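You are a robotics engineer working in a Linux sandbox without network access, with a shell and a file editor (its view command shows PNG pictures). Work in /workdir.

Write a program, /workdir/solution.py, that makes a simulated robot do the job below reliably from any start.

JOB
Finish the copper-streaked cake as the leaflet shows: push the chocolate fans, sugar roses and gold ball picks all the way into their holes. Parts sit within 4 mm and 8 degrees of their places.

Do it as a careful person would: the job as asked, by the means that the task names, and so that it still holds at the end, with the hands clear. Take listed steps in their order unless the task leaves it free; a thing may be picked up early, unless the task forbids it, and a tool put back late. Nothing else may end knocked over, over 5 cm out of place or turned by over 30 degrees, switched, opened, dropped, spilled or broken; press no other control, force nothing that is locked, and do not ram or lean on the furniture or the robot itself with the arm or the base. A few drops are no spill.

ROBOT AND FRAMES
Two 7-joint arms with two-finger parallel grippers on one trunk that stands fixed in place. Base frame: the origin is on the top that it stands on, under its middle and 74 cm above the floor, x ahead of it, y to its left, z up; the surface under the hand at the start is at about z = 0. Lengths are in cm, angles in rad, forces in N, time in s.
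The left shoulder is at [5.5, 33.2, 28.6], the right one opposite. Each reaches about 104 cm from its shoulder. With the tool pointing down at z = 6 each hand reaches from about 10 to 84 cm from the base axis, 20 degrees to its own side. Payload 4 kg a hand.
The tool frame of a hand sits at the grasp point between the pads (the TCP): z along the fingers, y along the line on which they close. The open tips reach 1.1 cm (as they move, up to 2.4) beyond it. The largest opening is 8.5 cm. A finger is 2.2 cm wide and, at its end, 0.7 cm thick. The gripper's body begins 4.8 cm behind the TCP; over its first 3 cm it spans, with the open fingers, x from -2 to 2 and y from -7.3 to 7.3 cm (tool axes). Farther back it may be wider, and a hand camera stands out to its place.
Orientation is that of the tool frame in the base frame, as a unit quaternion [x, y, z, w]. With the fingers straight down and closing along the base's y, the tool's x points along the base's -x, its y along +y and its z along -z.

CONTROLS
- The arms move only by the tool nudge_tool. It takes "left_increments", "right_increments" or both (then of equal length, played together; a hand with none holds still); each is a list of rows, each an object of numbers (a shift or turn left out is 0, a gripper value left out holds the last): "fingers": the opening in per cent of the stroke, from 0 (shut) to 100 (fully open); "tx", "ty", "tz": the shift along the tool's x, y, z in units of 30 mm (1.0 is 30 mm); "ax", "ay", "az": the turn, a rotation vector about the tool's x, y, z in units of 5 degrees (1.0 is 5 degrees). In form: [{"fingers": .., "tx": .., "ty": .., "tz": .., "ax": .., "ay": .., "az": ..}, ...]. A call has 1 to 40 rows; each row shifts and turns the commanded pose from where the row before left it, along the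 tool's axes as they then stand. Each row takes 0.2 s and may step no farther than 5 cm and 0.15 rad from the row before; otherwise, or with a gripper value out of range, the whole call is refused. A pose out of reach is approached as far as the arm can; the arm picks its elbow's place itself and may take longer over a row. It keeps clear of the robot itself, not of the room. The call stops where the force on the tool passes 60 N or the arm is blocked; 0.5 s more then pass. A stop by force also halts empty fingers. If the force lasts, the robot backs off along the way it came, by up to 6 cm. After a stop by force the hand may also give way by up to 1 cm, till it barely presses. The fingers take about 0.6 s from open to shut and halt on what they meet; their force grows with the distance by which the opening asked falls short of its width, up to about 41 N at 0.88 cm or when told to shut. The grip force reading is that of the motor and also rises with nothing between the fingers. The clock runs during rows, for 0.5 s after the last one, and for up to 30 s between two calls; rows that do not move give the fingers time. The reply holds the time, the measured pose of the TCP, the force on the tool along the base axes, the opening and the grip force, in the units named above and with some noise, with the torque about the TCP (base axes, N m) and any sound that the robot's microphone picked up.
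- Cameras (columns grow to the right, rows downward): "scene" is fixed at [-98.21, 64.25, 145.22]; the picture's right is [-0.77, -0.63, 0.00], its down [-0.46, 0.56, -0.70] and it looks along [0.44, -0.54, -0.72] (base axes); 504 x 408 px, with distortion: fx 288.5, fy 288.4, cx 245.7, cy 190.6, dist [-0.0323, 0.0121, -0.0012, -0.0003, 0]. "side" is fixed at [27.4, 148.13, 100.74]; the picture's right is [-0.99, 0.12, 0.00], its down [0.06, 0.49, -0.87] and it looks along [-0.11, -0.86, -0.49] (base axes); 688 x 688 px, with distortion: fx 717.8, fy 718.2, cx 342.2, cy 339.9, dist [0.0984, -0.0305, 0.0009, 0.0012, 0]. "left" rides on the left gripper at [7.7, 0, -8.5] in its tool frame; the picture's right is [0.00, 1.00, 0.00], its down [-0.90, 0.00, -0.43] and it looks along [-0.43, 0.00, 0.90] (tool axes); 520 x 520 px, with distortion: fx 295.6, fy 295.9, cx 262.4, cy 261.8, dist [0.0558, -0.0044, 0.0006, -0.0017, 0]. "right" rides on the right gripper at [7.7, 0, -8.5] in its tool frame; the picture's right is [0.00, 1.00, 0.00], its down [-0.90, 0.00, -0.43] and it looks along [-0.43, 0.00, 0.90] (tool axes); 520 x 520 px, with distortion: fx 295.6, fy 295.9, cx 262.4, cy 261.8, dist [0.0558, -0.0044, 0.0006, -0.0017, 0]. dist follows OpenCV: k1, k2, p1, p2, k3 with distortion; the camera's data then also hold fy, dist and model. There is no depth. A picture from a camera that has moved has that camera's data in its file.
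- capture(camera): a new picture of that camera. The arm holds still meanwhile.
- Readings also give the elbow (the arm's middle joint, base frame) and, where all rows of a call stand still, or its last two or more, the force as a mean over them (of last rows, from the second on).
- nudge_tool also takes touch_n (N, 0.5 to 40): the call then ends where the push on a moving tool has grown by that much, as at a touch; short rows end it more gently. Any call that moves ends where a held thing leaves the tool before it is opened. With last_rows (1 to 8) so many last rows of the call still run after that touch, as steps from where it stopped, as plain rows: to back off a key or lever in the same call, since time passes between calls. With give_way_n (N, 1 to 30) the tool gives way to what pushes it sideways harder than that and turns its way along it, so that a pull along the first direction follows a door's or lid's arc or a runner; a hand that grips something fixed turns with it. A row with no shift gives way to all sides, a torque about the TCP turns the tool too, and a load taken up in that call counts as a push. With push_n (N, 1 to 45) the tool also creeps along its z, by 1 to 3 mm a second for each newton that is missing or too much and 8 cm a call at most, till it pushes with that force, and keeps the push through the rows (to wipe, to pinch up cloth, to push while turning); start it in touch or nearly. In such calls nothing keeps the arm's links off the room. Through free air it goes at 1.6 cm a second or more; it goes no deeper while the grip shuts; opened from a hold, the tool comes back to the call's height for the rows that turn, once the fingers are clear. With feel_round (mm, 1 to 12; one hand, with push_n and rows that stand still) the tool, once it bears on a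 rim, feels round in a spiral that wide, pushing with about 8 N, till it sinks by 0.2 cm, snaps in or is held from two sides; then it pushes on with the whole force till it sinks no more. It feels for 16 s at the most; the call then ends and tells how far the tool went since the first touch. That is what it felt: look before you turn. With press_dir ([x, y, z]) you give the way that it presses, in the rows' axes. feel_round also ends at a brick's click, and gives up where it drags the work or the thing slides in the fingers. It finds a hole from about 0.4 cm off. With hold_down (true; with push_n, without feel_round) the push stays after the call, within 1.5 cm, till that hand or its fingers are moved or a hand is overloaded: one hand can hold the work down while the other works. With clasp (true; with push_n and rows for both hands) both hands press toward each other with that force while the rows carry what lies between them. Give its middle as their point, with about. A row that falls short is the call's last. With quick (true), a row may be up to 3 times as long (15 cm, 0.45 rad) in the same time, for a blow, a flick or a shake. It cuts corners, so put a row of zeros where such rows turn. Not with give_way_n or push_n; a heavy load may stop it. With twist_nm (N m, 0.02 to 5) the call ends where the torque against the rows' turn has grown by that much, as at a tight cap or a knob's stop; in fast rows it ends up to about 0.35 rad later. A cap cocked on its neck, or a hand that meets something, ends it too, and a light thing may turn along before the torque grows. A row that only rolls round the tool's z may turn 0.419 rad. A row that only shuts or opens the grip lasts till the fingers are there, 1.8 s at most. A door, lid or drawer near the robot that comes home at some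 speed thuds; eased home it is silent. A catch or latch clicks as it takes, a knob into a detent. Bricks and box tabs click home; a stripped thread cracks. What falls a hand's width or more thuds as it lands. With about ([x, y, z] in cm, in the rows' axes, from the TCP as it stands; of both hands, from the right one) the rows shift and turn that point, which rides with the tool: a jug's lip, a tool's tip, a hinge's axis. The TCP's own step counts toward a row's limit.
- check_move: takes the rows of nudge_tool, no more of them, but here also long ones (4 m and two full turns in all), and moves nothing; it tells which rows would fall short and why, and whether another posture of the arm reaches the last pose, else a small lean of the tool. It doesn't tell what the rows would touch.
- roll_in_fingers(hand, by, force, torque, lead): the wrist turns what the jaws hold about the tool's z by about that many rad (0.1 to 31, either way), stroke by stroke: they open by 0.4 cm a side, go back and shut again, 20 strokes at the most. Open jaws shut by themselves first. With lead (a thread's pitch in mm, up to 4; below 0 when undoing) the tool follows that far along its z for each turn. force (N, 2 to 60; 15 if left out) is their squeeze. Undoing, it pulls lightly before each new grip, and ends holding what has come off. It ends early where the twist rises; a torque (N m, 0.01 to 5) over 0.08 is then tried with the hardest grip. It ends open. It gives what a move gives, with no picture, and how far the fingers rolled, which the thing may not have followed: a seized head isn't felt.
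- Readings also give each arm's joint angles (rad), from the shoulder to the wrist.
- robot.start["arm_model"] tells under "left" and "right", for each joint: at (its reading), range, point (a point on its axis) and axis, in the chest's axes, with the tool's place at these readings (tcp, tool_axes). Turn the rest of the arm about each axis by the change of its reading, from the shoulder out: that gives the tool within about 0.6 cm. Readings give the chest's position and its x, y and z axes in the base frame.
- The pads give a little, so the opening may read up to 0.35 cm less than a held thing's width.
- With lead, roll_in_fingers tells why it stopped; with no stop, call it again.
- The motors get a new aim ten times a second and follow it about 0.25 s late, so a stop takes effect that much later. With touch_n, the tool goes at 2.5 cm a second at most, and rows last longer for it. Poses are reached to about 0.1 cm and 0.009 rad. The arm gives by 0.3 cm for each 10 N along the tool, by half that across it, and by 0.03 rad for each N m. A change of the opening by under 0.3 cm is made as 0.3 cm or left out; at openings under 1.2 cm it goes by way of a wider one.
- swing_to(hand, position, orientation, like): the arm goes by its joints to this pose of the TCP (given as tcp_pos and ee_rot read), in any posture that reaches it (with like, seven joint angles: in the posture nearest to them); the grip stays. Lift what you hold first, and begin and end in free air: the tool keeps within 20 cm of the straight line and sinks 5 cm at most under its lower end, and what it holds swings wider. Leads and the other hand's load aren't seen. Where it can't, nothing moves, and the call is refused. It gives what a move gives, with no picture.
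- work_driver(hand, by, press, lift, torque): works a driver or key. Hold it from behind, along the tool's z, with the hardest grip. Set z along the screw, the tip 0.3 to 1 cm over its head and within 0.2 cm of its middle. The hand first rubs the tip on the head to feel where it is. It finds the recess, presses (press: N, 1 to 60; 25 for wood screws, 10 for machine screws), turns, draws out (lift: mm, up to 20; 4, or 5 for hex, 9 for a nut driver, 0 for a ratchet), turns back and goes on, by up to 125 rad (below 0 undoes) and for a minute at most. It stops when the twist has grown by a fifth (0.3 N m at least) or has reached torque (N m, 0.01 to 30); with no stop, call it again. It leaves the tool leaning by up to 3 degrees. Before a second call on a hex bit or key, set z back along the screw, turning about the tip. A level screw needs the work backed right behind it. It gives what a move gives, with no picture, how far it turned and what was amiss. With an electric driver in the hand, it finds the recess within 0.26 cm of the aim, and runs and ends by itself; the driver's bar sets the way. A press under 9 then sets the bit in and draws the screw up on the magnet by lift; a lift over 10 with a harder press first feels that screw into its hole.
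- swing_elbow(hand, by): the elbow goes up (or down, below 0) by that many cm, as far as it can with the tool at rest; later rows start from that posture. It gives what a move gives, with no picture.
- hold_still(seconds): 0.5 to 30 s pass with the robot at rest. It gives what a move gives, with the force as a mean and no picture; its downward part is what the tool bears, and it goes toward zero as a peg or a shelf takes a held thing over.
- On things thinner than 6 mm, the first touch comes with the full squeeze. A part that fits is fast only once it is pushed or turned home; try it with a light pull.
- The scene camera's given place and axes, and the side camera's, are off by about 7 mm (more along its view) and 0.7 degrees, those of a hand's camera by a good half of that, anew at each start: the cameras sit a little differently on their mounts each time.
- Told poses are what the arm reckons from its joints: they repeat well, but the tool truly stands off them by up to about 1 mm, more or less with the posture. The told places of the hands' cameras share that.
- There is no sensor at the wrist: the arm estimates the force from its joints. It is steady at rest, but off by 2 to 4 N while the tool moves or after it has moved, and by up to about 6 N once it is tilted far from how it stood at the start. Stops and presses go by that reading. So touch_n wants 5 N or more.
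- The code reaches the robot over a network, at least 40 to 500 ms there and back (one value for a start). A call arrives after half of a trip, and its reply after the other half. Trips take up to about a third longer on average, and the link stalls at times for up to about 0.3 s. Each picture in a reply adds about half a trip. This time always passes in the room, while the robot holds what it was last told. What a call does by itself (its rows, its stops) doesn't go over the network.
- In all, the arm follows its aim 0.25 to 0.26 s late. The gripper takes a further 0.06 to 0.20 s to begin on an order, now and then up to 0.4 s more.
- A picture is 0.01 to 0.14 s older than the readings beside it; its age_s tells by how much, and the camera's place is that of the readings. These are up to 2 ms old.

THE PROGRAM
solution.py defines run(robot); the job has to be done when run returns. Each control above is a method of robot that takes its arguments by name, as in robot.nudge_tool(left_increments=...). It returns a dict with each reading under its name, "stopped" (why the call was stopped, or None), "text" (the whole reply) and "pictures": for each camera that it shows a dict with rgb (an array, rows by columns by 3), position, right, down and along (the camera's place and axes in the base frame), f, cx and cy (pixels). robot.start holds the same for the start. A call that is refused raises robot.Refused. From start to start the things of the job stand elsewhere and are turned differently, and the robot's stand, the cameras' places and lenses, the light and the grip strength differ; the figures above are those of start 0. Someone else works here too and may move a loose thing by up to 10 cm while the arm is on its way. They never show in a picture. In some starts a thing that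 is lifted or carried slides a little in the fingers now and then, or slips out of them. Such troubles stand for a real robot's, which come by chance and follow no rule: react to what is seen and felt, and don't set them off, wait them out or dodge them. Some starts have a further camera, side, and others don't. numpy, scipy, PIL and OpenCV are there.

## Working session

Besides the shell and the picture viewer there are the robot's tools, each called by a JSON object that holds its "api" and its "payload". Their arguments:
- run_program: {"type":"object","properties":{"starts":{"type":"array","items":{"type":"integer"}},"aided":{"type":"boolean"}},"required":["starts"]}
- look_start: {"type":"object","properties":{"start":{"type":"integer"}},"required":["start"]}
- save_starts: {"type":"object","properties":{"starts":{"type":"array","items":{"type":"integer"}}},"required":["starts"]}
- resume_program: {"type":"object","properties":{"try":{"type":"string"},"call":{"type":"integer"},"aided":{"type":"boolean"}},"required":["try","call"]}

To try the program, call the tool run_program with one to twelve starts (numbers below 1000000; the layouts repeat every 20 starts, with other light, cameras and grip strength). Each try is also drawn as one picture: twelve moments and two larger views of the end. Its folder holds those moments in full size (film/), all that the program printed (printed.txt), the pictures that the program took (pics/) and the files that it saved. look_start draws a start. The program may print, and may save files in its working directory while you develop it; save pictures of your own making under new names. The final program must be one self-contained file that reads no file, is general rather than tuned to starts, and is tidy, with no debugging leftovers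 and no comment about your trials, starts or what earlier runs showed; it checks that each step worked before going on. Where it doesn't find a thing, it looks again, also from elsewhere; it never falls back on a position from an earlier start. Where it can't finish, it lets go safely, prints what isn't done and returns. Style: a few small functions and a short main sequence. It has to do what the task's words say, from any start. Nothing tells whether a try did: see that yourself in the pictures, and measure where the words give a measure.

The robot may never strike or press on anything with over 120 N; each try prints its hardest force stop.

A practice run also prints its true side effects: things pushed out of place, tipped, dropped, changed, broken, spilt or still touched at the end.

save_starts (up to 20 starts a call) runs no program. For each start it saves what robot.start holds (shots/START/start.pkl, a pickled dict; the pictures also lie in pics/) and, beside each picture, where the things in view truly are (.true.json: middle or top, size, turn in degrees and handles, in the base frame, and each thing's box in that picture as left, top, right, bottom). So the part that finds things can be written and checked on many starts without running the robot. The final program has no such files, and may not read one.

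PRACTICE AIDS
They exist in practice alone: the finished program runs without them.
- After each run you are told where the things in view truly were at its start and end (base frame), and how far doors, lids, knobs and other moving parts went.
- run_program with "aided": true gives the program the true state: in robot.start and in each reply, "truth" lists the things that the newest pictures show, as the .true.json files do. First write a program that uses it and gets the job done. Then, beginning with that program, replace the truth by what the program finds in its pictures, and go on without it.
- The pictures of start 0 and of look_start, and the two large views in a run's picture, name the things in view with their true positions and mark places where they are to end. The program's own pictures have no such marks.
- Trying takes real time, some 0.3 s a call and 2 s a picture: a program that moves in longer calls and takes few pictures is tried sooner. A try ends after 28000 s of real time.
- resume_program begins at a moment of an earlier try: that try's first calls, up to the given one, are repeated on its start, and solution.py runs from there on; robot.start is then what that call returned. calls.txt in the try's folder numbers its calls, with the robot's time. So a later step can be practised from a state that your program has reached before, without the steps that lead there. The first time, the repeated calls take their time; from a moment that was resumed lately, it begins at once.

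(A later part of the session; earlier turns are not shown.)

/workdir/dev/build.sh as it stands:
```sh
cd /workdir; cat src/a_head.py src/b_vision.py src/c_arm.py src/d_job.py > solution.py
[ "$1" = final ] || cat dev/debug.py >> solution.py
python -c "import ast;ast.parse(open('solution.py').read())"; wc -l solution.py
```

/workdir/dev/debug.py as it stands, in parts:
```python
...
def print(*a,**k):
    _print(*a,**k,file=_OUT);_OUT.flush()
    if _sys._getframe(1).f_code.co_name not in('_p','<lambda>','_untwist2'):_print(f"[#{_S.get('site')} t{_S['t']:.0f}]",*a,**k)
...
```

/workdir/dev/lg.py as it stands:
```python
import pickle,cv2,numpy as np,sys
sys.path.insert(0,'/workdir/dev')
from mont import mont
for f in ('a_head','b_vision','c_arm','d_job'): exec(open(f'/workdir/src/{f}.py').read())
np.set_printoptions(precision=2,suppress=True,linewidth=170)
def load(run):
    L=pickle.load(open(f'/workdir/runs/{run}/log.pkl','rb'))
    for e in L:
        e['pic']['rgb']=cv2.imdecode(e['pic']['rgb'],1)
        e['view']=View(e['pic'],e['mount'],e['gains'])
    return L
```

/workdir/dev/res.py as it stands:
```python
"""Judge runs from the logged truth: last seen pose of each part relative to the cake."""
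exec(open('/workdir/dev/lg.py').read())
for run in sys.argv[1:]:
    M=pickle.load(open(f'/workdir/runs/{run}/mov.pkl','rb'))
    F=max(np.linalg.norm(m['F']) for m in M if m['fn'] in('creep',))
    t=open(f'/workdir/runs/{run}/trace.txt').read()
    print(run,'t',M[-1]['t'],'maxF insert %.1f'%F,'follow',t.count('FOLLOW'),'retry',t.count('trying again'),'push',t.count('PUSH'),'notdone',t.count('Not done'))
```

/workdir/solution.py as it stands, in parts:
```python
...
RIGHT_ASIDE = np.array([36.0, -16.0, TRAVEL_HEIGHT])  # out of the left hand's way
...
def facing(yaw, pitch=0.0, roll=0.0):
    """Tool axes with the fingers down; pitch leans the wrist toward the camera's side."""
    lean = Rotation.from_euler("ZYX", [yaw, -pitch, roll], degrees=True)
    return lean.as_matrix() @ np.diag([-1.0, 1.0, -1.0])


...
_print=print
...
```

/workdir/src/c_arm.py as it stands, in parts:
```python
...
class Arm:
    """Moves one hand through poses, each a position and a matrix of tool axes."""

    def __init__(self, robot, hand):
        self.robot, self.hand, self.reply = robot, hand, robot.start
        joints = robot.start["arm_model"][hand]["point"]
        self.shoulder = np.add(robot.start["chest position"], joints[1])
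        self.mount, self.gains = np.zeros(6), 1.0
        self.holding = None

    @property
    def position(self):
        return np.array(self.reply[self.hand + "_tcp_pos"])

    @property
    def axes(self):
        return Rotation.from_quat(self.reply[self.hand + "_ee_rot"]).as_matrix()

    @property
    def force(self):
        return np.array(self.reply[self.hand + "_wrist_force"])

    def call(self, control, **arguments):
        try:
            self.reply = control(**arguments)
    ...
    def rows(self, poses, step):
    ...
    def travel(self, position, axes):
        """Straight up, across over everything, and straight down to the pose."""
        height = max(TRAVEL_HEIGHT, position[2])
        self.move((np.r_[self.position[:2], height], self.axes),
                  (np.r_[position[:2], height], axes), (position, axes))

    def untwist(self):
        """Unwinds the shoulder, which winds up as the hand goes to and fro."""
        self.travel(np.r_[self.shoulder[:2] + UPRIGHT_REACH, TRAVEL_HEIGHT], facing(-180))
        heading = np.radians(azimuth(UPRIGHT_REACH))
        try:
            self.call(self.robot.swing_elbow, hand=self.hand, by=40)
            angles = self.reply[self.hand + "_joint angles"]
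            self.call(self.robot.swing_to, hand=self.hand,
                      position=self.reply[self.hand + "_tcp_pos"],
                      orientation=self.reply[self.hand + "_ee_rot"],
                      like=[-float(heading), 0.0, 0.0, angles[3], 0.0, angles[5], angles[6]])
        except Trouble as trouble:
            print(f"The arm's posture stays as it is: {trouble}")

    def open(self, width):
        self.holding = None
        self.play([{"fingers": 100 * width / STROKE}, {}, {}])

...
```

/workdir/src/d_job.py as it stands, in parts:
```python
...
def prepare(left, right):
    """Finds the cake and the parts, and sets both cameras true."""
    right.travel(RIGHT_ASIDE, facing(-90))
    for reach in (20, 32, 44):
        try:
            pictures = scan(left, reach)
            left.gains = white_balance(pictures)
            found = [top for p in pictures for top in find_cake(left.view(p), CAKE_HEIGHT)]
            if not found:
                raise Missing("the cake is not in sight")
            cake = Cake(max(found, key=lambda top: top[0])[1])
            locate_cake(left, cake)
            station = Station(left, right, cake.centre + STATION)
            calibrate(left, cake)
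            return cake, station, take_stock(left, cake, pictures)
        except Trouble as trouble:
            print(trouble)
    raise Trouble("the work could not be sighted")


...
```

{"api": "save_starts", "payload": {"starts": [5000,5001,5002,5003,5004,5005,5006,5007,5008,5009,5010,5011,5012,5013,5014,5015,5016,5017,5018,5019]}}

```text
shots/5000: start.pkl, pics/000_scene.true.json, pics/000_right.true.json, pics/000_left.true.json, pics/000_side.true.json
shots/5001: start.pkl, pics/000_scene.true.json, pics/000_right.true.json, pics/000_left.true.json, pics/000_side.true.json
shots/5002: start.pkl, pics/000_scene.true.json, pics/000_right.true.json, pics/000_left.true.json, pics/000_side.true.json
shots/5003: start.pkl, pics/000_scene.true.json, pics/000_right.true.json, pics/000_left.true.json, pics/000_side.true.json
shots/5004: start.pkl, pics/000_scene.true.json, pics/000_right.true.json, pics/000_left.true.json, pics/000_side.true.json
shots/5005: start.pkl, pics/000_scene.true.json, pics/000_right.true.json, pics/000_left.true.json, pics/000_side.true.json
shots/5006: start.pkl, pics/000_scene.true.json, pics/000_right.true.json, pics/000_left.true.json, pics/000_side.true.json
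shots/5007: start.pkl, pics/000_scene.true.json, pics/000_right.true.json, pics/000_left.true.json, pics/000_side.true.json
shots/5008: start.pkl, pics/000_scene.true.json, pics/000_right.true.json, pics/000_left.true.json, pics/000_side.true.json
shots/5009: start.pkl, pics/000_scene.true.json, pics/000_right.true.json, pics/000_left.true.json, pics/000_side.true.json
shots/5010: start.pkl, pics/000_scene.true.json, pics/000_right.true.json, pics/000_left.true.json, pics/000_side.true.json
shots/5011: start.pkl, pics/000_scene.true.json, pics/000_right.true.json, pics/000_left.true.json, pics/000_side.true.json
shots/5012: start.pkl, pics/000_scene.true.json, pics/000_right.true.json, pics/000_left.true.json, pics/000_side.true.json
shots/5013: start.pkl, pics/000_scene.true.json, pics/000_right.true.json, pics/000_left.true.json, pics/000_side.true.json
shots/5014: start.pkl, pics/000_scene.true.json, pics/000_right.true.json, pics/000_left.true.json, pics/000_side.true.json
shots/5015: start.pkl, pics/000_scene.true.json, pics/000_right.true.json, pics/000_left.true.json, pics/000_side.true.json
shots/5016: start.pkl, pics/000_scene.true.json, pics/000_right.true.json, pics/000_left.true.json, pics/000_side.true.json
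shots/5017: start.pkl, pics/000_scene.true.json, pics/000_right.true.json, pics/000_left.true.json, pics/000_side.true.json
shots/5018: start.pkl, pics/000_scene.true.json, pics/000_right.true.json, pics/000_left.true.json, pics/000_side.true.json
shots/5019: start.pkl, pics/000_scene.true.json, pics/000_right.true.json, pics/000_left.true.json, pics/000_side.true.json
```

{"api": "save_starts", "payload": {"starts": [71020,71021,71022,71023,71024,71025,71026,71027,71028,71029,71030,71031,71032,71033,71034,71035,71036,71037,71038,71039]}}

```text
shots/71020: start.pkl, pics/000_scene.true.json, pics/000_right.true.json, pics/000_left.true.json, pics/000_side.true.json
shots/71021: start.pkl, pics/000_scene.true.json, pics/000_right.true.json, pics/000_left.true.json, pics/000_side.true.json
shots/71022: start.pkl, pics/000_scene.true.json, pics/000_right.true.json, pics/000_left.true.json, pics/000_side.true.json
shots/71023: start.pkl, pics/000_scene.true.json, pics/000_right.true.json, pics/000_left.true.json, pics/000_side.true.json
shots/71024: start.pkl, pics/000_scene.true.json, pics/000_right.true.json, pics/000_left.true.json, pics/000_side.true.json
shots/71025: start.pkl, pics/000_scene.true.json, pics/000_right.true.json, pics/000_left.true.json, pics/000_side.true.json
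shots/71026: start.pkl, pics/000_scene.true.json, pics/000_right.true.json, pics/000_left.true.json, pics/000_side.true.json
shots/71027: start.pkl, pics/000_scene.true.json, pics/000_right.true.json, pics/000_left.true.json, pics/000_side.true.json
shots/71028: start.pkl, pics/000_scene.true.json, pics/000_right.true.json, pics/000_left.true.json, pics/000_side.true.json
shots/71029: start.pkl, pics/000_scene.true.json, pics/000_right.true.json, pics/000_left.true.json, pics/000_side.true.json
shots/71030: start.pkl, pics/000_scene.true.json, pics/000_right.true.json, pics/000_left.true.json, pics/000_side.true.json
shots/71031: start.pkl, pics/000_scene.true.json, pics/000_right.true.json, pics/000_left.true.json, pics/000_side.true.json
shots/71032: start.pkl, pics/000_scene.true.json, pics/000_right.true.json, pics/000_left.true.json, pics/000_side.true.json
shots/71033: start.pkl, pics/000_scene.true.json, pics/000_right.true.json, pics/000_left.true.json, pics/000_side.true.json
shots/71034: start.pkl, pics/000_scene.true.json, pics/000_right.true.json, pics/000_left.true.json, pics/000_side.true.json
shots/71035: start.pkl, pics/000_scene.true.json, pics/000_right.true.json, pics/000_left.true.json, pics/000_side.true.json
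shots/71036: start.pkl, pics/000_scene.true.json, pics/000_right.true.json, pics/000_left.true.json, pics/000_side.true.json
shots/71037: start.pkl, pics/000_scene.true.json, pics/000_right.true.json, pics/000_left.true.json, pics/000_side.true.json
shots/71038: start.pkl, pics/000_scene.true.json, pics/000_right.true.json, pics/000_left.true.json, pics/000_side.true.json
shots/71039: start.pkl, pics/000_scene.true.json, pics/000_right.true.json, pics/000_left.true.json, pics/000_side.true.json
```

{"api": "save_starts", "payload": {"starts": [903140,903141,903142,903143,903144,903145,903146,903147,903148,903149,903150,903151,903152,903153,903154,903155,903156,903157,903158,903159]}}

```text
shots/903140: start.pkl, pics/000_scene.true.json, pics/000_right.true.json, pics/000_left.true.json, pics/000_side.true.json
shots/903141: start.pkl, pics/000_scene.true.json, pics/000_right.true.json, pics/000_left.true.json, pics/000_side.true.json
shots/903142: start.pkl, pics/000_scene.true.json, pics/000_right.true.json, pics/000_left.true.json, pics/000_side.true.json
shots/903143: start.pkl, pics/000_scene.true.json, pics/000_right.true.json, pics/000_left.true.json, pics/000_side.true.json
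shots/903144: start.pkl, pics/000_scene.true.json, pics/000_right.true.json, pics/000_left.true.json, pics/000_side.true.json
shots/903145: start.pkl, pics/000_scene.true.json, pics/000_right.true.json, pics/000_left.true.json, pics/000_side.true.json
shots/903146: start.pkl, pics/000_scene.true.json, pics/000_right.true.json, pics/000_left.true.json, pics/000_side.true.json
shots/903147: start.pkl, pics/000_scene.true.json, pics/000_right.true.json, pics/000_left.true.json, pics/000_side.true.json
shots/903148: start.pkl, pics/000_scene.true.json, pics/000_right.true.json, pics/000_left.true.json, pics/000_side.true.json
shots/903149: start.pkl, pics/000_scene.true.json, pics/000_right.true.json, pics/000_left.true.json, pics/000_side.true.json
shots/903150: start.pkl, pics/000_scene.true.json, pics/000_right.true.json, pics/000_left.true.json, pics/000_side.true.json
shots/903151: start.pkl, pics/000_scene.true.json, pics/000_right.true.json, pics/000_left.true.json, pics/000_side.true.json
shots/903152: start.pkl, pics/000_scene.true.json, pics/000_right.true.json, pics/000_left.true.json, pics/000_side.true.json
shots/903153: start.pkl, pics/000_scene.true.json, pics/000_right.true.json, pics/000_left.true.json, pics/000_side.true.json
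shots/903154: start.pkl, pics/000_scene.true.json, pics/000_right.true.json, pics/000_left.true.json, pics/000_side.true.json
shots/903155: start.pkl, pics/000_scene.true.json, pics/000_right.true.json, pics/000_left.true.json, pics/000_side.true.json
shots/903156: start.pkl, pics/000_scene.true.json, pics/000_right.true.json, pics/000_left.true.json, pics/000_side.true.json
shots/903157: start.pkl, pics/000_scene.true.json, pics/000_right.true.json, pics/000_left.true.json, pics/000_side.true.json
shots/903158: start.pkl, pics/000_scene.true.json, pics/000_right.true.json, pics/000_left.true.json, pics/000_side.true.json
shots/903159: start.pkl, pics/000_scene.true.json, pics/000_right.true.json, pics/000_left.true.json, pics/000_side.true.json
```

```bash
cd /workdir && python - <<EOF
import pickle,numpy as np,glob,os,json
np.set_printoptions(precision=2,suppress=True,linewidth=190)
L=[];Rr=[]
for s in sorted(int(d) for d in os.listdir('shots')):
    S=pickle.load(open(f'shots/{s}/start.pkl','rb'))
    l=np.r_[S['left_tcp_pos'],S['left_ee_rot'],S['left_joint angles']];r=np.r_[S['right_tcp_pos'],S['right_ee_rot'],S['right_joint angles']]
    T={}
    for f in glob.glob(f'shots/{s}/pics/*.true.json'):
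        J=json.load(open(f))
        for t in (J if isinstance(J,list) else J.get('things',[])): T[t['name']]=t
    cake=T.get('copper-streaked cake',{}).get('centre')
    odd=abs(l[1]-67.6)>1 or abs(r[0]-37.4)>1 or abs(r[2]-31.4)>0.5 or np.linalg.norm(np.array(cake)-[29.2,30,10.4])>0.3 or abs(r[7]-0.87)>0.3 or abs(l[13]+1.55)>0.2
    if odd: print(s,l,r,cake,list(S['pictures']))
    else: L.append(l);Rr.append(r)
print(len(L));print(np.min(L,0),np.max(L,0),np.min(Rr,0),np.max(Rr,0),sep='\n')
EOF
```

```text
413 [31.35 33.76 41.02 -0.    1.    0.    0.   -1.61  0.4  -2.1   1.64  0.34  1.7   2.66] [37.62  0.33 31.37  0.    1.    0.    0.    0.85  0.36  0.06  1.39 -0.02  1.39  2.35] [29.2, 30.0, 10.4] ['scene', 'right', 'left', 'side']
418 [31.4  33.58 42.69  0.    1.    0.    0.   -1.49  0.45 -2.1   1.58  0.39  1.78  2.57] [37.3   5.02 31.39  0.    1.    0.    0.    0.89  0.44  0.02  1.26 -0.01  1.44  2.27] [29.2, 30.0, 10.4] ['scene', 'right', 'left', 'side']
71036 [28.17 36.31 44.36  0.    1.   -0.    0.   -0.81 -0.23 -0.46  1.59 -0.1   1.76 -2.79] [37.56  2.5  31.41  0.    1.    0.    0.    0.85  0.4   0.01  1.33 -0.01  1.41  2.3 ] [29.2, 30.0, 10.4] ['scene', 'right', 'left', 'side']
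903153 [31.17 33.76 43.71  0.    1.    0.    0.   -0.64 -0.15 -0.48  1.56 -0.07  1.72 -2.98] [37.65  0.62 31.37  0.    1.    0.    0.    0.85  0.37  0.06  1.38 -0.02  1.4   2.35] [29.2, 30.0, 10.4] ['scene', 'right', 'left', 'side']
903159 [29.69 35.1  41.61  0.    1.    0.    0.   -0.74 -0.2  -0.48  1.66 -0.09  1.66 -2.88] [37.48  2.5  31.37  0.    1.   -0.    0.    0.85  0.4   0.01  1.33 -0.01  1.41  2.3 ] [29.2, 30.0, 10.4] ['scene', 'right', 'left', 'side']
77
[ 6.15 67.46 31.34 -0.    1.   -0.   -0.   -1.59  0.07 -0.03  1.34 -0.04  1.31 -1.57]
[ 6.34 67.83 44.45  0.    1.    0.    0.   -1.1   0.1   0.53  1.74  0.    1.73 -1.52]
[36.92  0.25 31.3  -0.    1.   -0.   -0.    0.81  0.36 -0.01  1.2  -0.02  1.39  2.23]
[37.63  7.27 31.46  0.    1.    0.    0.    0.94  0.48  0.06  1.39  0.01  1.46  2.35]
```

View /workdir/shots/413/pics/000_side.png

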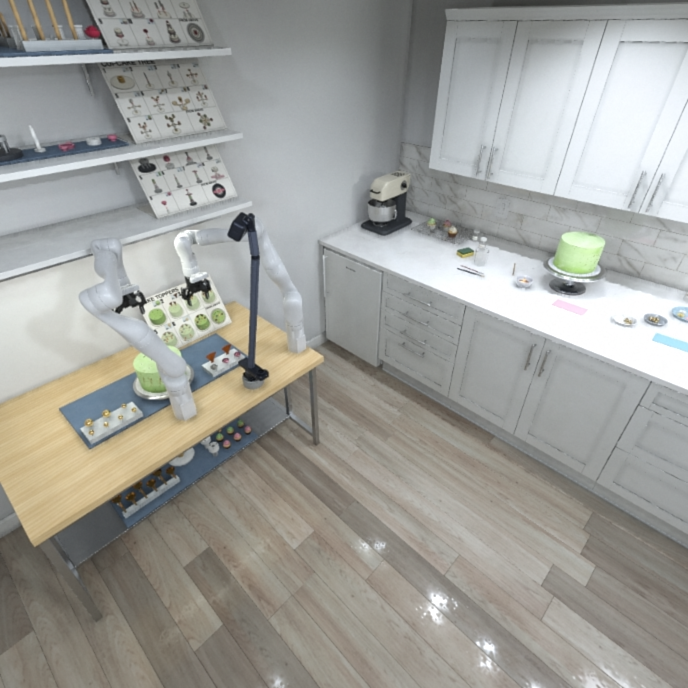

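```bash
cd /workdir && cp -r src /tmp/src_v6 && python - <<'EOF'
import re
p='src/c_arm.py';s=open(p).read()
s=s.replace('''    @property
    def force(self):
''','''    @property
    def joints(self):
        return self.reply[self.hand + "_joint angles"]

    @property
    def force(self):
''')
s=s.replace('''    def untwist(self):
        """Unwinds the shoulder, which winds up as the hand goes to and fro."""
''','''    def ease_wrist(self):
        """Rolls the hand in place until its last joint is well off its stops."""
        angle = np.degrees(self.joints[6])
        if abs(angle) > 135:
            self.play([{"az": float(100 * np.sign(angle) - angle) / 50}] * 10)

    def untwist(self):
        """Stands the upper arm upright and unwinds the shoulder, whatever the posture."""
        self.ease_wrist()
''')
s=s.replace('''            angles = self.reply[self.hand + "_joint angles"]
''','''            angles = self.joints
''')
open(p,'w').write(s)
p='src/d_job.py';s=open(p).read()
s=s.replace('''    right.travel(RIGHT_ASIDE, facing(-90))
    for reach in (20, 32, 44):
        try:
''','''    right.ease_wrist()
    right.travel(RIGHT_ASIDE, facing(-90))
    for reach in (20, 32, 44):
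        try:
            left.untwist()
''')
open(p,'w').write(s)
EOF
sh dev/build.sh; cat >> solution.py <<'EOF'
def _run(robot):
    left, right = Arm(robot, "left"), Arm(robot, "right")
    pl=Arm.play
    def play(self,rows,**k):
        for i in range(0,len(rows),3):
            pl(self,rows[i:i+3],**k)
            if self.hand=='left':_print(self.position,np.array(self.joints),np.array(self.reply['left_elbow']))
    Arm.play=play
    right.ease_wrist();right.travel(RIGHT_ASIDE, facing(-90))
    left.untwist()
    Arm.play=pl
    _print(left.position,np.array(left.joints),left.reply['time'])
EOF
```

```text
1143 solution.py
```

{"api": "run_program", "payload": {"starts": [413,903153]}}

```text
start 413: the program ran to its end; ended at 25 s after 18 calls; force stops 0; side effects: none; picture: runs/031_start413/film.png
truly, at the start (base frame, cm): copper-streaked cake middle [29.2, 30.0, 10.4], turned -90.0 degrees; copper chocolate fan middle [24.1, 7.0, 5.3], turned -90.0 degrees; copper chocolate fan middle [24.1, -2.0, 5.3], turned -90.0 degrees; large gold ball pick middle [23.9, 65.1, 4.3], turned -90.0 degrees; large gold ball pick middle [24.0, 58.1, 4.3], turned -90.0 degrees; white sugar rose middle [18.4, 9.5, 3.9], turned -90.0 degrees; pink sugar rose middle [18.6, 2.6, 3.9], turned -90.0 degrees; pink sugar rose middle [18.6, -4.4, 3.9], turned -90.0 degrees; small gold ball pick middle [23.9, 51.0, 3.7], turned -90.0 degrees; small gold ball pick middle [18.5, 49.1, 3.7], turned -90.0 degrees; small gold ball pick middle [18.5, 54.9, 3.7], turned -90.0 degrees; small gold ball pick middle [18.5, 60.7, 3.7], turned -90.0 degrees; small gold ball pick middle [18.5, 66.5, 3.7], turned -90.0 degrees; cake topper leaflet middle [60.8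, -1.6, 13.3], turned -90.0 degrees; low turntable platter middle [29.2, 30.0, 3.7], turned to -0.0 degrees (shut 0.0, open 360.0); cake topper board middle [31.7, 30.0, 1.7], turned -90.0 degrees
truly, at the end (base frame, cm): copper-streaked cake middle [29.2, 30.0, 10.4], turned -90.0 degrees; copper chocolate fan middle [24.1, 7.0, 5.3], turned -90.0 degrees; copper chocolate fan middle [24.1, -2.0, 5.3], turned -90.0 degrees; large gold ball pick middle [23.9, 65.1, 4.3], turned -90.0 degrees; large gold ball pick middle [24.0, 58.1, 4.3], turned -90.0 degrees; white sugar rose middle [18.4, 9.5, 3.9], turned -90.0 degrees; pink sugar rose middle [18.6, 2.6, 3.9], turned -90.0 degrees; pink sugar rose middle [18.6, -4.4, 3.9], turned -90.0 degrees; small gold ball pick middle [23.9, 51.0, 3.7], turned -90.0 degrees; small gold ball pick middle [18.5, 49.1, 3.7], turned -90.0 degrees; small gold ball pick middle [18.5, 54.9, 3.7], turned -90.0 degrees; small gold ball pick middle [18.5, 60.7, 3.7], turned -90.0 degrees; small gold ball pick middle [18.5, 66.5, 3.7], turned -90.0 degrees; cake topper leaflet middle [60.8, -1.6, 13.3], turned -90.0 degrees; low turntable platter middle [29.2, 30.0, 3.7], turned to -0.0 degrees (shut 0.0, open 360.0); cake topper board middle [31.7, 30.0, 1.7], turned -90.0 degrees
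truly, parts that move: low turntable platter turns from 0 (shut) to 360 (open) degrees: -0 at the start, -0 to -0 on the way, -0 at the end
[31.36 33.73 40.99] [-1.71  0.34 -2.1   1.64  0.29  1.68  2.47] [ 2.62 46.09 68.41]
[31.38 33.77 40.99] [-1.81  0.29 -2.13  1.64  0.25  1.66  2.28] [ 1.7  44.01 69.01]
[31.36 33.81 40.99] [-1.91  0.26 -2.16  1.64  0.22  1.65  2.06] [ 1.11 42.2  69.4 ]
[31.36 33.85 40.96] [-1.93  0.25 -2.17  1.64  0.21  1.64  1.98] [ 1.02 41.81 69.49]
[31.27 33.71 29.56] [-1.92  0.2  -2.04  1.98  0.19  1.26  2.03] [ 1.99 39.8  69.9 ]
[29.28 38.37 29.51] [-2.11  0.27 -2.11  2.01  0.24  1.28  1.75] [-0.9  41.5  69.21]
[27.28 42.99 29.51] [-2.28  0.31 -2.1   2.02  0.27  1.29  1.52] [-3.19 41.29 68.8 ]
[25.28 47.56 29.5 ] [-2.43  0.31 -2.05  2.    0.28  1.29  1.33] [-4.21 39.79 68.89]
[23.28 52.24 29.49] [-2.55  0.24 -1.91  1.96  0.23  1.28  1.21] [-2.71 37.22 69.6 ]
[21.3  56.8  29.53] [-2.53  0.13 -1.62  1.9   0.13  1.25  1.13] [ 1.2  34.88 70.41]
[19.94 59.94 29.48] [-2.31  0.16 -1.34  1.86  0.16  1.25  0.92] [ 1.11 36.8  70.19]
[19.98 59.9  29.43] [-1.34  0.03 -0.25  1.88  0.01  1.25  1.09] 24.6

start 903153: the program ran to its end; ended at 24 s after 18 calls; force stops 0; side effects: none; picture: runs/031_start903153/film.png
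truly, at the start (base frame, cm): copper-streaked cake middle [29.2, 30.0, 10.4], turned -90.0 degrees; copper chocolate fan middle [24.1, 7.0, 5.3], turned -90.0 degrees; copper chocolate fan middle [24.1, -2.0, 5.3], turned -90.0 degrees; large gold ball pick middle [23.9, 65.1, 4.3], turned -90.0 degrees; large gold ball pick middle [24.0, 58.1, 4.3], turned -90.0 degrees; white sugar rose middle [18.4, 9.5, 3.9], turned -90.0 degrees; pink sugar rose middle [18.6, 2.6, 3.9], turned -90.0 degrees; pink sugar rose middle [18.6, -4.4, 3.9], turned -90.0 degrees; small gold ball pick middle [23.9, 51.0, 3.7], turned -90.0 degrees; small gold ball pick middle [18.5, 49.1, 3.7], turned -90.0 degrees; small gold ball pick middle [18.5, 54.9, 3.7], turned -90.0 degrees; small gold ball pick middle [18.5, 60.7, 3.7], turned -90.0 degrees; small gold ball pick middle [18.5, 66.5, 3.7], turned -90.0 degrees; cake topper leaflet middle [60.8, -1.6, 13.3], turned -90.0 degrees; low turntable platter middle [29.2, 30.0, 3.7], turned to -0.0 degrees (shut 0.0, open 360.0); cake topper board middle [31.7, 30.0, 1.7], turned -90.0 degrees
truly, at the end (base frame, cm): copper-streaked cake middle [29.2, 30.0, 10.4], turned -90.0 degrees; copper chocolate fan middle [24.1, 7.0, 5.3], turned -90.0 degrees; copper chocolate fan middle [24.1, -2.0, 5.3], turned -90.0 degrees; large gold ball pick middle [23.9, 65.1, 4.3], turned -90.0 degrees; large gold ball pick middle [24.0, 58.1, 4.3], turned -90.0 degrees; white sugar rose middle [18.4, 9.5, 3.9], turned -90.0 degrees; pink sugar rose middle [18.6, 2.6, 3.9], turned -90.0 degrees; pink sugar rose middle [18.6, -4.4, 3.9], turned -90.0 degrees; small gold ball pick middle [23.9, 51.0, 3.7], turned -90.0 degrees; small gold ball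 pick middle [18.5, 49.1, 3.7], turned -90.0 degrees; small gold ball pick middle [18.5, 54.9, 3.7], turned -90.0 degrees; small gold ball pick middle [18.5, 60.7, 3.7], turned -90.0 degrees; small gold ball pick middle [18.5, 66.5, 3.7], turned -90.0 degrees; cake topper leaflet middle [60.8, -1.6, 13.3], turned -90.0 degrees; low turntable platter middle [29.2, 30.0, 3.7], turned to -0.0 degrees (shut 0.0, open 360.0); cake topper board middle [31.7, 30.0, 1.7], turned -90.0 degrees
truly, parts that move: low turntable platter turns from 0 (shut) to 360 (open) degrees: -0 at the start, -0 to -0 on the way, -0 at the end
[31.16 33.76 43.72] [-0.59 -0.15 -0.44  1.56 -0.07  1.72 -2.62] [ 0.31 29.91 70.22]
[31.16 33.76 43.73] [-0.54 -0.14 -0.39  1.56 -0.06  1.72 -2.26] [ 0.31 30.29 70.19]
[31.16 33.76 43.73] [-0.48 -0.14 -0.36  1.56 -0.05  1.72 -1.9 ] [ 0.32 30.59 70.21]
[31.16 33.77 43.73] [-0.47 -0.14 -0.34  1.56 -0.05  1.72 -1.78] [ 0.29 30.79 70.22]
[31.12 33.82 33.  ] [-0.46 -0.13 -0.36  1.9  -0.04  1.37 -1.79] [ 0.59 31.   70.29]
[29.67 37.42 29.43] [-0.48 -0.13 -0.24  2.02 -0.04  1.25 -1.4 ] [ 0.59 30.8  70.29]
[27.38 42.75 29.51] [-0.51 -0.15 -0.07  2.03 -0.01  1.26 -0.82] [ 0.29 30.39 70.18]
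[25.25 48.09 29.48] [-0.54 -0.13  0.11  2.02  0.02  1.25 -0.24] [ 1.11 30.67 70.3 ]
[22.97 53.42 29.49] [-0.58 -0.09  0.28  1.98  0.02  1.24  0.35] [ 2.82 31.5  70.49]
[20.79 58.71 29.53] [-0.64 -0.02  0.41  1.92  0.01  1.24  0.92] [ 5.3  33.22 70.7 ]
[20.1  60.52 29.49] [-0.67  0.02  0.44  1.89 -0.01  1.24  1.11] [ 6.39 34.1  70.6 ]
[20.11 60.5  29.5 ] [-0.67  0.02  0.44  1.89 -0.01  1.24  1.11] 23.5
```

{"api": "save_starts", "payload": {"starts": [20000,20001,20002,20003,20004,20005,20006,20007,20008,20009,20010,20011,20012,20013,20014,20015,20016,20017,20018,20019]}}

```text
shots/20000: start.pkl, pics/000_scene.true.json, pics/000_right.true.json, pics/000_left.true.json, pics/000_side.true.json
shots/20001: start.pkl, pics/000_scene.true.json, pics/000_right.true.json, pics/000_left.true.json, pics/000_side.true.json
shots/20002: start.pkl, pics/000_scene.true.json, pics/000_right.true.json, pics/000_left.true.json, pics/000_side.true.json
shots/20003: start.pkl, pics/000_scene.true.json, pics/000_right.true.json, pics/000_left.true.json, pics/000_side.true.json
shots/20004: start.pkl, pics/000_scene.true.json, pics/000_right.true.json, pics/000_left.true.json, pics/000_side.true.json
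shots/20005: start.pkl, pics/000_scene.true.json, pics/000_right.true.json, pics/000_left.true.json, pics/000_side.true.json
shots/20006: start.pkl, pics/000_scene.true.json, pics/000_right.true.json, pics/000_left.true.json, pics/000_side.true.json
shots/20007: start.pkl, pics/000_scene.true.json, pics/000_right.true.json, pics/000_left.true.json, pics/000_side.true.json
shots/20008: start.pkl, pics/000_scene.true.json, pics/000_right.true.json, pics/000_left.true.json, pics/000_side.true.json
shots/20009: start.pkl, pics/000_scene.true.json, pics/000_right.true.json, pics/000_left.true.json, pics/000_side.true.json
shots/20010: start.pkl, pics/000_scene.true.json, pics/000_right.true.json, pics/000_left.true.json, pics/000_side.true.json
shots/20011: start.pkl, pics/000_scene.true.json, pics/000_right.true.json, pics/000_left.true.json, pics/000_side.true.json
shots/20012: start.pkl, pics/000_scene.true.json, pics/000_right.true.json, pics/000_left.true.json, pics/000_side.true.json
shots/20013: start.pkl, pics/000_scene.true.json, pics/000_right.true.json, pics/000_left.true.json, pics/000_side.true.json
shots/20014: start.pkl, pics/000_scene.true.json, pics/000_right.true.json, pics/000_left.true.json, pics/000_side.true.json
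shots/20015: start.pkl, pics/000_scene.true.json, pics/000_right.true.json, pics/000_left.true.json, pics/000_side.true.json
shots/20016: start.pkl, pics/000_scene.true.json, pics/000_right.true.json, pics/000_left.true.json, pics/000_side.true.json
shots/20017: start.pkl, pics/000_scene.true.json, pics/000_right.true.json, pics/000_left.true.json, pics/000_side.true.json
shots/20018: start.pkl, pics/000_scene.true.json, pics/000_right.true.json, pics/000_left.true.json, pics/000_side.true.json
shots/20019: start.pkl, pics/000_scene.true.json, pics/000_right.true.json, pics/000_left.true.json, pics/000_side.true.json
```

{"api": "save_starts", "payload": {"starts": [333020,333021,333022,333023,333024,333025,333026,333027,333028,333029,333030,333031,333032,333033,333034,333035,333036,333037,333038,333039]}}

```text
shots/333020: start.pkl, pics/000_scene.true.json, pics/000_right.true.json, pics/000_left.true.json, pics/000_side.true.json
shots/333021: start.pkl, pics/000_scene.true.json, pics/000_right.true.json, pics/000_left.true.json, pics/000_side.true.json
shots/333022: start.pkl, pics/000_scene.true.json, pics/000_right.true.json, pics/000_left.true.json, pics/000_side.true.json
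shots/333023: start.pkl, pics/000_scene.true.json, pics/000_right.true.json, pics/000_left.true.json, pics/000_side.true.json
shots/333024: start.pkl, pics/000_scene.true.json, pics/000_right.true.json, pics/000_left.true.json, pics/000_side.true.json
shots/333025: start.pkl, pics/000_scene.true.json, pics/000_right.true.json, pics/000_left.true.json, pics/000_side.true.json
shots/333026: start.pkl, pics/000_scene.true.json, pics/000_right.true.json, pics/000_left.true.json, pics/000_side.true.json
shots/333027: start.pkl, pics/000_scene.true.json, pics/000_right.true.json, pics/000_left.true.json, pics/000_side.true.json
shots/333028: start.pkl, pics/000_scene.true.json, pics/000_right.true.json, pics/000_left.true.json, pics/000_side.true.json
shots/333029: start.pkl, pics/000_scene.true.json, pics/000_right.true.json, pics/000_left.true.json, pics/000_side.true.json
shots/333030: start.pkl, pics/000_scene.true.json, pics/000_right.true.json, pics/000_left.true.json, pics/000_side.true.json
shots/333031: start.pkl, pics/000_scene.true.json, pics/000_right.true.json, pics/000_left.true.json, pics/000_side.true.json
shots/333032: start.pkl, pics/000_scene.true.json, pics/000_right.true.json, pics/000_left.true.json, pics/000_side.true.json
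shots/333033: start.pkl, pics/000_scene.true.json, pics/000_right.true.json, pics/000_left.true.json, pics/000_side.true.json
shots/333034: start.pkl, pics/000_scene.true.json, pics/000_right.true.json, pics/000_left.true.json, pics/000_side.true.json
shots/333035: start.pkl, pics/000_scene.true.json, pics/000_right.true.json, pics/000_left.true.json, pics/000_side.true.json
shots/333036: start.pkl, pics/000_scene.true.json, pics/000_right.true.json, pics/000_left.true.json, pics/000_side.true.json
shots/333037: start.pkl, pics/000_scene.true.json, pics/000_right.true.json, pics/000_left.true.json, pics/000_side.true.json
shots/333038: start.pkl, pics/000_scene.true.json, pics/000_right.true.json, pics/000_left.true.json, pics/000_side.true.json
shots/333039: start.pkl, pics/000_scene.true.json, pics/000_right.true.json, pics/000_left.true.json, pics/000_side.true.json
```

{"api": "save_starts", "payload": {"starts": [1000,1001,1002,1003,1004,1005,1006,1007,1008,1009,1010,1011,1012,1013,1014,1015,1016,1017,1018,1019]}}

```text
shots/1000: start.pkl, pics/000_scene.true.json, pics/000_right.true.json, pics/000_left.true.json, pics/000_side.true.json
shots/1001: start.pkl, pics/000_scene.true.json, pics/000_right.true.json, pics/000_left.true.json, pics/000_side.true.json
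shots/1002: start.pkl, pics/000_scene.true.json, pics/000_right.true.json, pics/000_left.true.json, pics/000_side.true.json
shots/1003: start.pkl, pics/000_scene.true.json, pics/000_right.true.json, pics/000_left.true.json, pics/000_side.true.json
shots/1004: start.pkl, pics/000_scene.true.json, pics/000_right.true.json, pics/000_left.true.json, pics/000_side.true.json
shots/1005: start.pkl, pics/000_scene.true.json, pics/000_right.true.json, pics/000_left.true.json, pics/000_side.true.json
shots/1006: start.pkl, pics/000_scene.true.json, pics/000_right.true.json, pics/000_left.true.json, pics/000_side.true.json
shots/1007: start.pkl, pics/000_scene.true.json, pics/000_right.true.json, pics/000_left.true.json, pics/000_side.true.json
shots/1008: start.pkl, pics/000_scene.true.json, pics/000_right.true.json, pics/000_left.true.json, pics/000_side.true.json
shots/1009: start.pkl, pics/000_scene.true.json, pics/000_right.true.json, pics/000_left.true.json, pics/000_side.true.json
shots/1010: start.pkl, pics/000_scene.true.json, pics/000_right.true.json, pics/000_left.true.json, pics/000_side.true.json
shots/1011: start.pkl, pics/000_scene.true.json, pics/000_right.true.json, pics/000_left.true.json, pics/000_side.true.json
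shots/1012: start.pkl, pics/000_scene.true.json, pics/000_right.true.json, pics/000_left.true.json, pics/000_side.true.json
shots/1013: start.pkl, pics/000_scene.true.json, pics/000_right.true.json, pics/000_left.true.json, pics/000_side.true.json
shots/1014: start.pkl, pics/000_scene.true.json, pics/000_right.true.json, pics/000_left.true.json, pics/000_side.true.json
shots/1015: start.pkl, pics/000_scene.true.json, pics/000_right.true.json, pics/000_left.true.json, pics/000_side.true.json
shots/1016: start.pkl, pics/000_scene.true.json, pics/000_right.true.json, pics/000_left.true.json, pics/000_side.true.json
shots/1017: start.pkl, pics/000_scene.true.json, pics/000_right.true.json, pics/000_left.true.json, pics/000_side.true.json
shots/1018: start.pkl, pics/000_scene.true.json, pics/000_right.true.json, pics/000_left.true.json, pics/000_side.true.json
shots/1019: start.pkl, pics/000_scene.true.json, pics/000_right.true.json, pics/000_left.true.json, pics/000_side.true.json
```

{"api": "save_starts", "payload": {"starts": [640060,640061,640062,640063,640064,640065,640066,640067,640068,640069,640070,640071,640072,640073,640074,640075,640076,640077,640078,640079]}}

```text
shots/640060: start.pkl, pics/000_scene.true.json, pics/000_right.true.json, pics/000_left.true.json, pics/000_side.true.json
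shots/640061: start.pkl, pics/000_scene.true.json, pics/000_right.true.json, pics/000_left.true.json, pics/000_side.true.json
shots/640062: start.pkl, pics/000_scene.true.json, pics/000_right.true.json, pics/000_left.true.json, pics/000_side.true.json
shots/640063: start.pkl, pics/000_scene.true.json, pics/000_right.true.json, pics/000_left.true.json, pics/000_side.true.json
shots/640064: start.pkl, pics/000_scene.true.json, pics/000_right.true.json, pics/000_left.true.json, pics/000_side.true.json
shots/640065: start.pkl, pics/000_scene.true.json, pics/000_right.true.json, pics/000_left.true.json, pics/000_side.true.json
shots/640066: start.pkl, pics/000_scene.true.json, pics/000_right.true.json, pics/000_left.true.json, pics/000_side.true.json
shots/640067: start.pkl, pics/000_scene.true.json, pics/000_right.true.json, pics/000_left.true.json, pics/000_side.true.json
shots/640068: start.pkl, pics/000_scene.true.json, pics/000_right.true.json, pics/000_left.true.json, pics/000_side.true.json
shots/640069: start.pkl, pics/000_scene.true.json, pics/000_right.true.json, pics/000_left.true.json, pics/000_side.true.json
shots/640070: start.pkl, pics/000_scene.true.json, pics/000_right.true.json, pics/000_left.true.json, pics/000_side.true.json
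shots/640071: start.pkl, pics/000_scene.true.json, pics/000_right.true.json, pics/000_left.true.json, pics/000_side.true.json
shots/640072: start.pkl, pics/000_scene.true.json, pics/000_right.true.json, pics/000_left.true.json, pics/000_side.true.json
shots/640073: start.pkl, pics/000_scene.true.json, pics/000_right.true.json, pics/000_left.true.json, pics/000_side.true.json
shots/640074: start.pkl, pics/000_scene.true.json, pics/000_right.true.json, pics/000_left.true.json, pics/000_side.true.json
shots/640075: start.pkl, pics/000_scene.true.json, pics/000_right.true.json, pics/000_left.true.json, pics/000_side.true.json
shots/640076: start.pkl, pics/000_scene.true.json, pics/000_right.true.json, pics/000_left.true.json, pics/000_side.true.json
shots/640077: start.pkl, pics/000_scene.true.json, pics/000_right.true.json, pics/000_left.true.json, pics/000_side.true.json
shots/640078: start.pkl, pics/000_scene.true.json, pics/000_right.true.json, pics/000_left.true.json, pics/000_side.true.json
shots/640079: start.pkl, pics/000_scene.true.json, pics/000_right.true.json, pics/000_left.true.json, pics/000_side.true.json
```

{"api": "save_starts", "payload": {"starts": [8080,8081,8082,8083,8084,8085,8086,8087,8088,8089,8090,8091,8092,8093,8094,8095,8096,8097,8098,8099]}}

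```text
shots/8080: start.pkl, pics/000_scene.true.json, pics/000_right.true.json, pics/000_left.true.json, pics/000_side.true.json
shots/8081: start.pkl, pics/000_scene.true.json, pics/000_right.true.json, pics/000_left.true.json, pics/000_side.true.json
shots/8082: start.pkl, pics/000_scene.true.json, pics/000_right.true.json, pics/000_left.true.json, pics/000_side.true.json
shots/8083: start.pkl, pics/000_scene.true.json, pics/000_right.true.json, pics/000_left.true.json, pics/000_side.true.json
shots/8084: start.pkl, pics/000_scene.true.json, pics/000_right.true.json, pics/000_left.true.json, pics/000_side.true.json
shots/8085: start.pkl, pics/000_scene.true.json, pics/000_right.true.json, pics/000_left.true.json, pics/000_side.true.json
shots/8086: start.pkl, pics/000_scene.true.json, pics/000_right.true.json, pics/000_left.true.json, pics/000_side.true.json
shots/8087: start.pkl, pics/000_scene.true.json, pics/000_right.true.json, pics/000_left.true.json, pics/000_side.true.json
shots/8088: start.pkl, pics/000_scene.true.json, pics/000_right.true.json, pics/000_left.true.json, pics/000_side.true.json
shots/8089: start.pkl, pics/000_scene.true.json, pics/000_right.true.json, pics/000_left.true.json, pics/000_side.true.json
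shots/8090: start.pkl, pics/000_scene.true.json, pics/000_right.true.json, pics/000_left.true.json, pics/000_side.true.json
shots/8091: start.pkl, pics/000_scene.true.json, pics/000_right.true.json, pics/000_left.true.json, pics/000_side.true.json
shots/8092: start.pkl, pics/000_scene.true.json, pics/000_right.true.json, pics/000_left.true.json, pics/000_side.true.json
shots/8093: start.pkl, pics/000_scene.true.json, pics/000_right.true.json, pics/000_left.true.json, pics/000_side.true.json
shots/8094: start.pkl, pics/000_scene.true.json, pics/000_right.true.json, pics/000_left.true.json, pics/000_side.true.json
shots/8095: start.pkl, pics/000_scene.true.json, pics/000_right.true.json, pics/000_left.true.json, pics/000_side.true.json
shots/8096: start.pkl, pics/000_scene.true.json, pics/000_right.true.json, pics/000_left.true.json, pics/000_side.true.json
shots/8097: start.pkl, pics/000_scene.true.json, pics/000_right.true.json, pics/000_left.true.json, pics/000_side.true.json
shots/8098: start.pkl, pics/000_scene.true.json, pics/000_right.true.json, pics/000_left.true.json, pics/000_side.true.json
shots/8099: start.pkl, pics/000_scene.true.json, pics/000_right.true.json, pics/000_left.true.json, pics/000_side.true.json
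```

```bash
cd /workdir && python - <<EOF
import pickle,numpy as np,glob,os,json
np.set_printoptions(precision=2,suppress=True,linewidth=190)
L=[];Rr=[];keys=set()
for s in sorted(int(d) for d in os.listdir('shots')):
    S=pickle.load(open(f'shots/{s}/start.pkl','rb'))
    l=np.r_[S['left_tcp_pos'],S['left_ee_rot'],S['left_joint angles']];r=np.r_[S['right_tcp_pos'],S['right_ee_rot'],S['right_joint angles']]
    T={}
    for f in glob.glob(f'shots/{s}/pics/*.true.json'):
        J=json.load(open(f))
        for t in (J if isinstance(J,list) else J.get('things',[])): T[t['name']]=t
    keys.add((tuple(sorted(S['pictures'])),S['pictures']['left']['rgb'].shape,S['pictures']['right']['rgb'].shape))
    cake=T.get('copper-streaked cake',{}).get('centre')
    odd=abs(l[1]-67.6)>1 or abs(r[0]-37.4)>1 or abs(r[2]-31.4)>0.5 or np.linalg.norm(np.array(cake)-[29.2,30,10.4])>0.3 or abs(r[7]-0.87)>0.3 or abs(l[13]+1.55)>0.2
    if odd: print(s,l[:3],l[7:],r[:3],r[7:],cake)
    else: L.append(l);Rr.append(r)
print(len(L),keys);print(np.min(L,0),np.max(L,0),np.min(Rr,0),np.max(Rr,0),sep='\n')
EOF
```

```text
413 [31.35 33.76 41.02] [-1.61  0.4  -2.1   1.64  0.34  1.7   2.66] [37.62  0.33 31.37] [ 0.85  0.36  0.06  1.39 -0.02  1.39  2.35] [29.2, 30.0, 10.4]
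418 [31.4  33.58 42.69] [-1.49  0.45 -2.1   1.58  0.39  1.78  2.57] [37.3   5.02 31.39] [ 0.89  0.44  0.02  1.26 -0.01  1.44  2.27] [29.2, 30.0, 10.4]
1003 [31.26 33.73 43.96] [-1.42  0.48 -2.12  1.54  0.42  1.85  2.51] [37.23  5.85 31.44] [ 0.91  0.46  0.03  1.24 -0.01  1.44  2.26] [29.2, 30.0, 10.4]
71036 [28.17 36.31 44.36] [-0.81 -0.23 -0.46  1.59 -0.1   1.76 -2.79] [37.56  2.5  31.41] [ 0.85  0.4   0.01  1.33 -0.01  1.41  2.3 ] [29.2, 30.0, 10.4]
903153 [31.17 33.76 43.71] [-0.64 -0.15 -0.48  1.56 -0.07  1.72 -2.98] [37.65  0.62 31.37] [ 0.85  0.37  0.06  1.38 -0.02  1.4   2.35] [29.2, 30.0, 10.4]
903159 [29.69 35.1  41.61] [-0.74 -0.2  -0.48  1.66 -0.09  1.66 -2.88] [37.48  2.5  31.37] [ 0.85  0.4   0.01  1.33 -0.01  1.41  2.3 ] [29.2, 30.0, 10.4]
176 {(('left', 'right', 'scene', 'side'), (520, 520, 3), (520, 520, 3))}
[ 6.13 67.41 31.34 -0.    1.   -0.   -0.   -1.62  0.07 -0.05  1.34 -0.05  1.31 -1.58]
[ 6.37 67.83 44.45  0.    1.    0.    0.   -1.05  0.1   0.59  1.74  0.01  1.73 -1.51]
[36.87  0.03 31.3  -0.    1.   -0.   -0.    0.81  0.36 -0.01  1.2  -0.03  1.39  2.23]
[37.67  7.4  31.46  0.    1.    0.    0.    0.94  0.48  0.08  1.39  0.01  1.46  2.36]
```

```bash
cd /workdir && sh dev/build.sh && grep -v ^stock runs/024_start309/trace.txt | head -12 | cut -c1-900; python dev/res.py $(cd runs; ls -d 026_*)
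```

```text
1143 solution.py
cake [29.28 29.76 16.5 ] -0.0
station [ 0.04 -0.5  -0.07] [0.96 1.   1.04]
cal [-0.22  0.16 -1.12  0.02  0.09 -0.22] [29.25 30.02 16.52] 0.12 [0.98 1.   1.03]
#0 t64 | tip [ 0.11 -0.04  0.02] tilt [-0.1  0.7] N 21.8 hole [-0.   -0.03 -0.  ] yaw 0.2 <0.1> <0.1> 1.6 0.9 1.3 0.4 <0.0> 1.0 0.9 0.3 1.6 1.6 <0.0> off 0.04 
#1 t115 | tip [ 0.13 -0.12  1.1 ] tilt [ 0.3 -0.6] N 22.0 REGRIP   !! 153.3 travel ['stopped in row 4 (left hand): the held thing left the tool; the commanded pose is now the measured one']
chocolate fan: the part is not in the fingers
chocolate fan: the part is not in the fingers
chocolate fan: the part is not in the fingers
chocolate fan: the part is not in the fingers
chocolate fan: the part is not in the fingers
chocolate fan: the part is not in the fingers

026_start412 t 858.9 maxF insert 3.9 follow 1 retry 0 push 2 notdone 0Traceback (most recent call last):
  File "/workdir/dev/res.py", line 5, in <module>
    F=max(np.linalg.norm(m['F']) for m in M if m['fn'] in('creep',))
ValueError: max() iterable argument is empty
```

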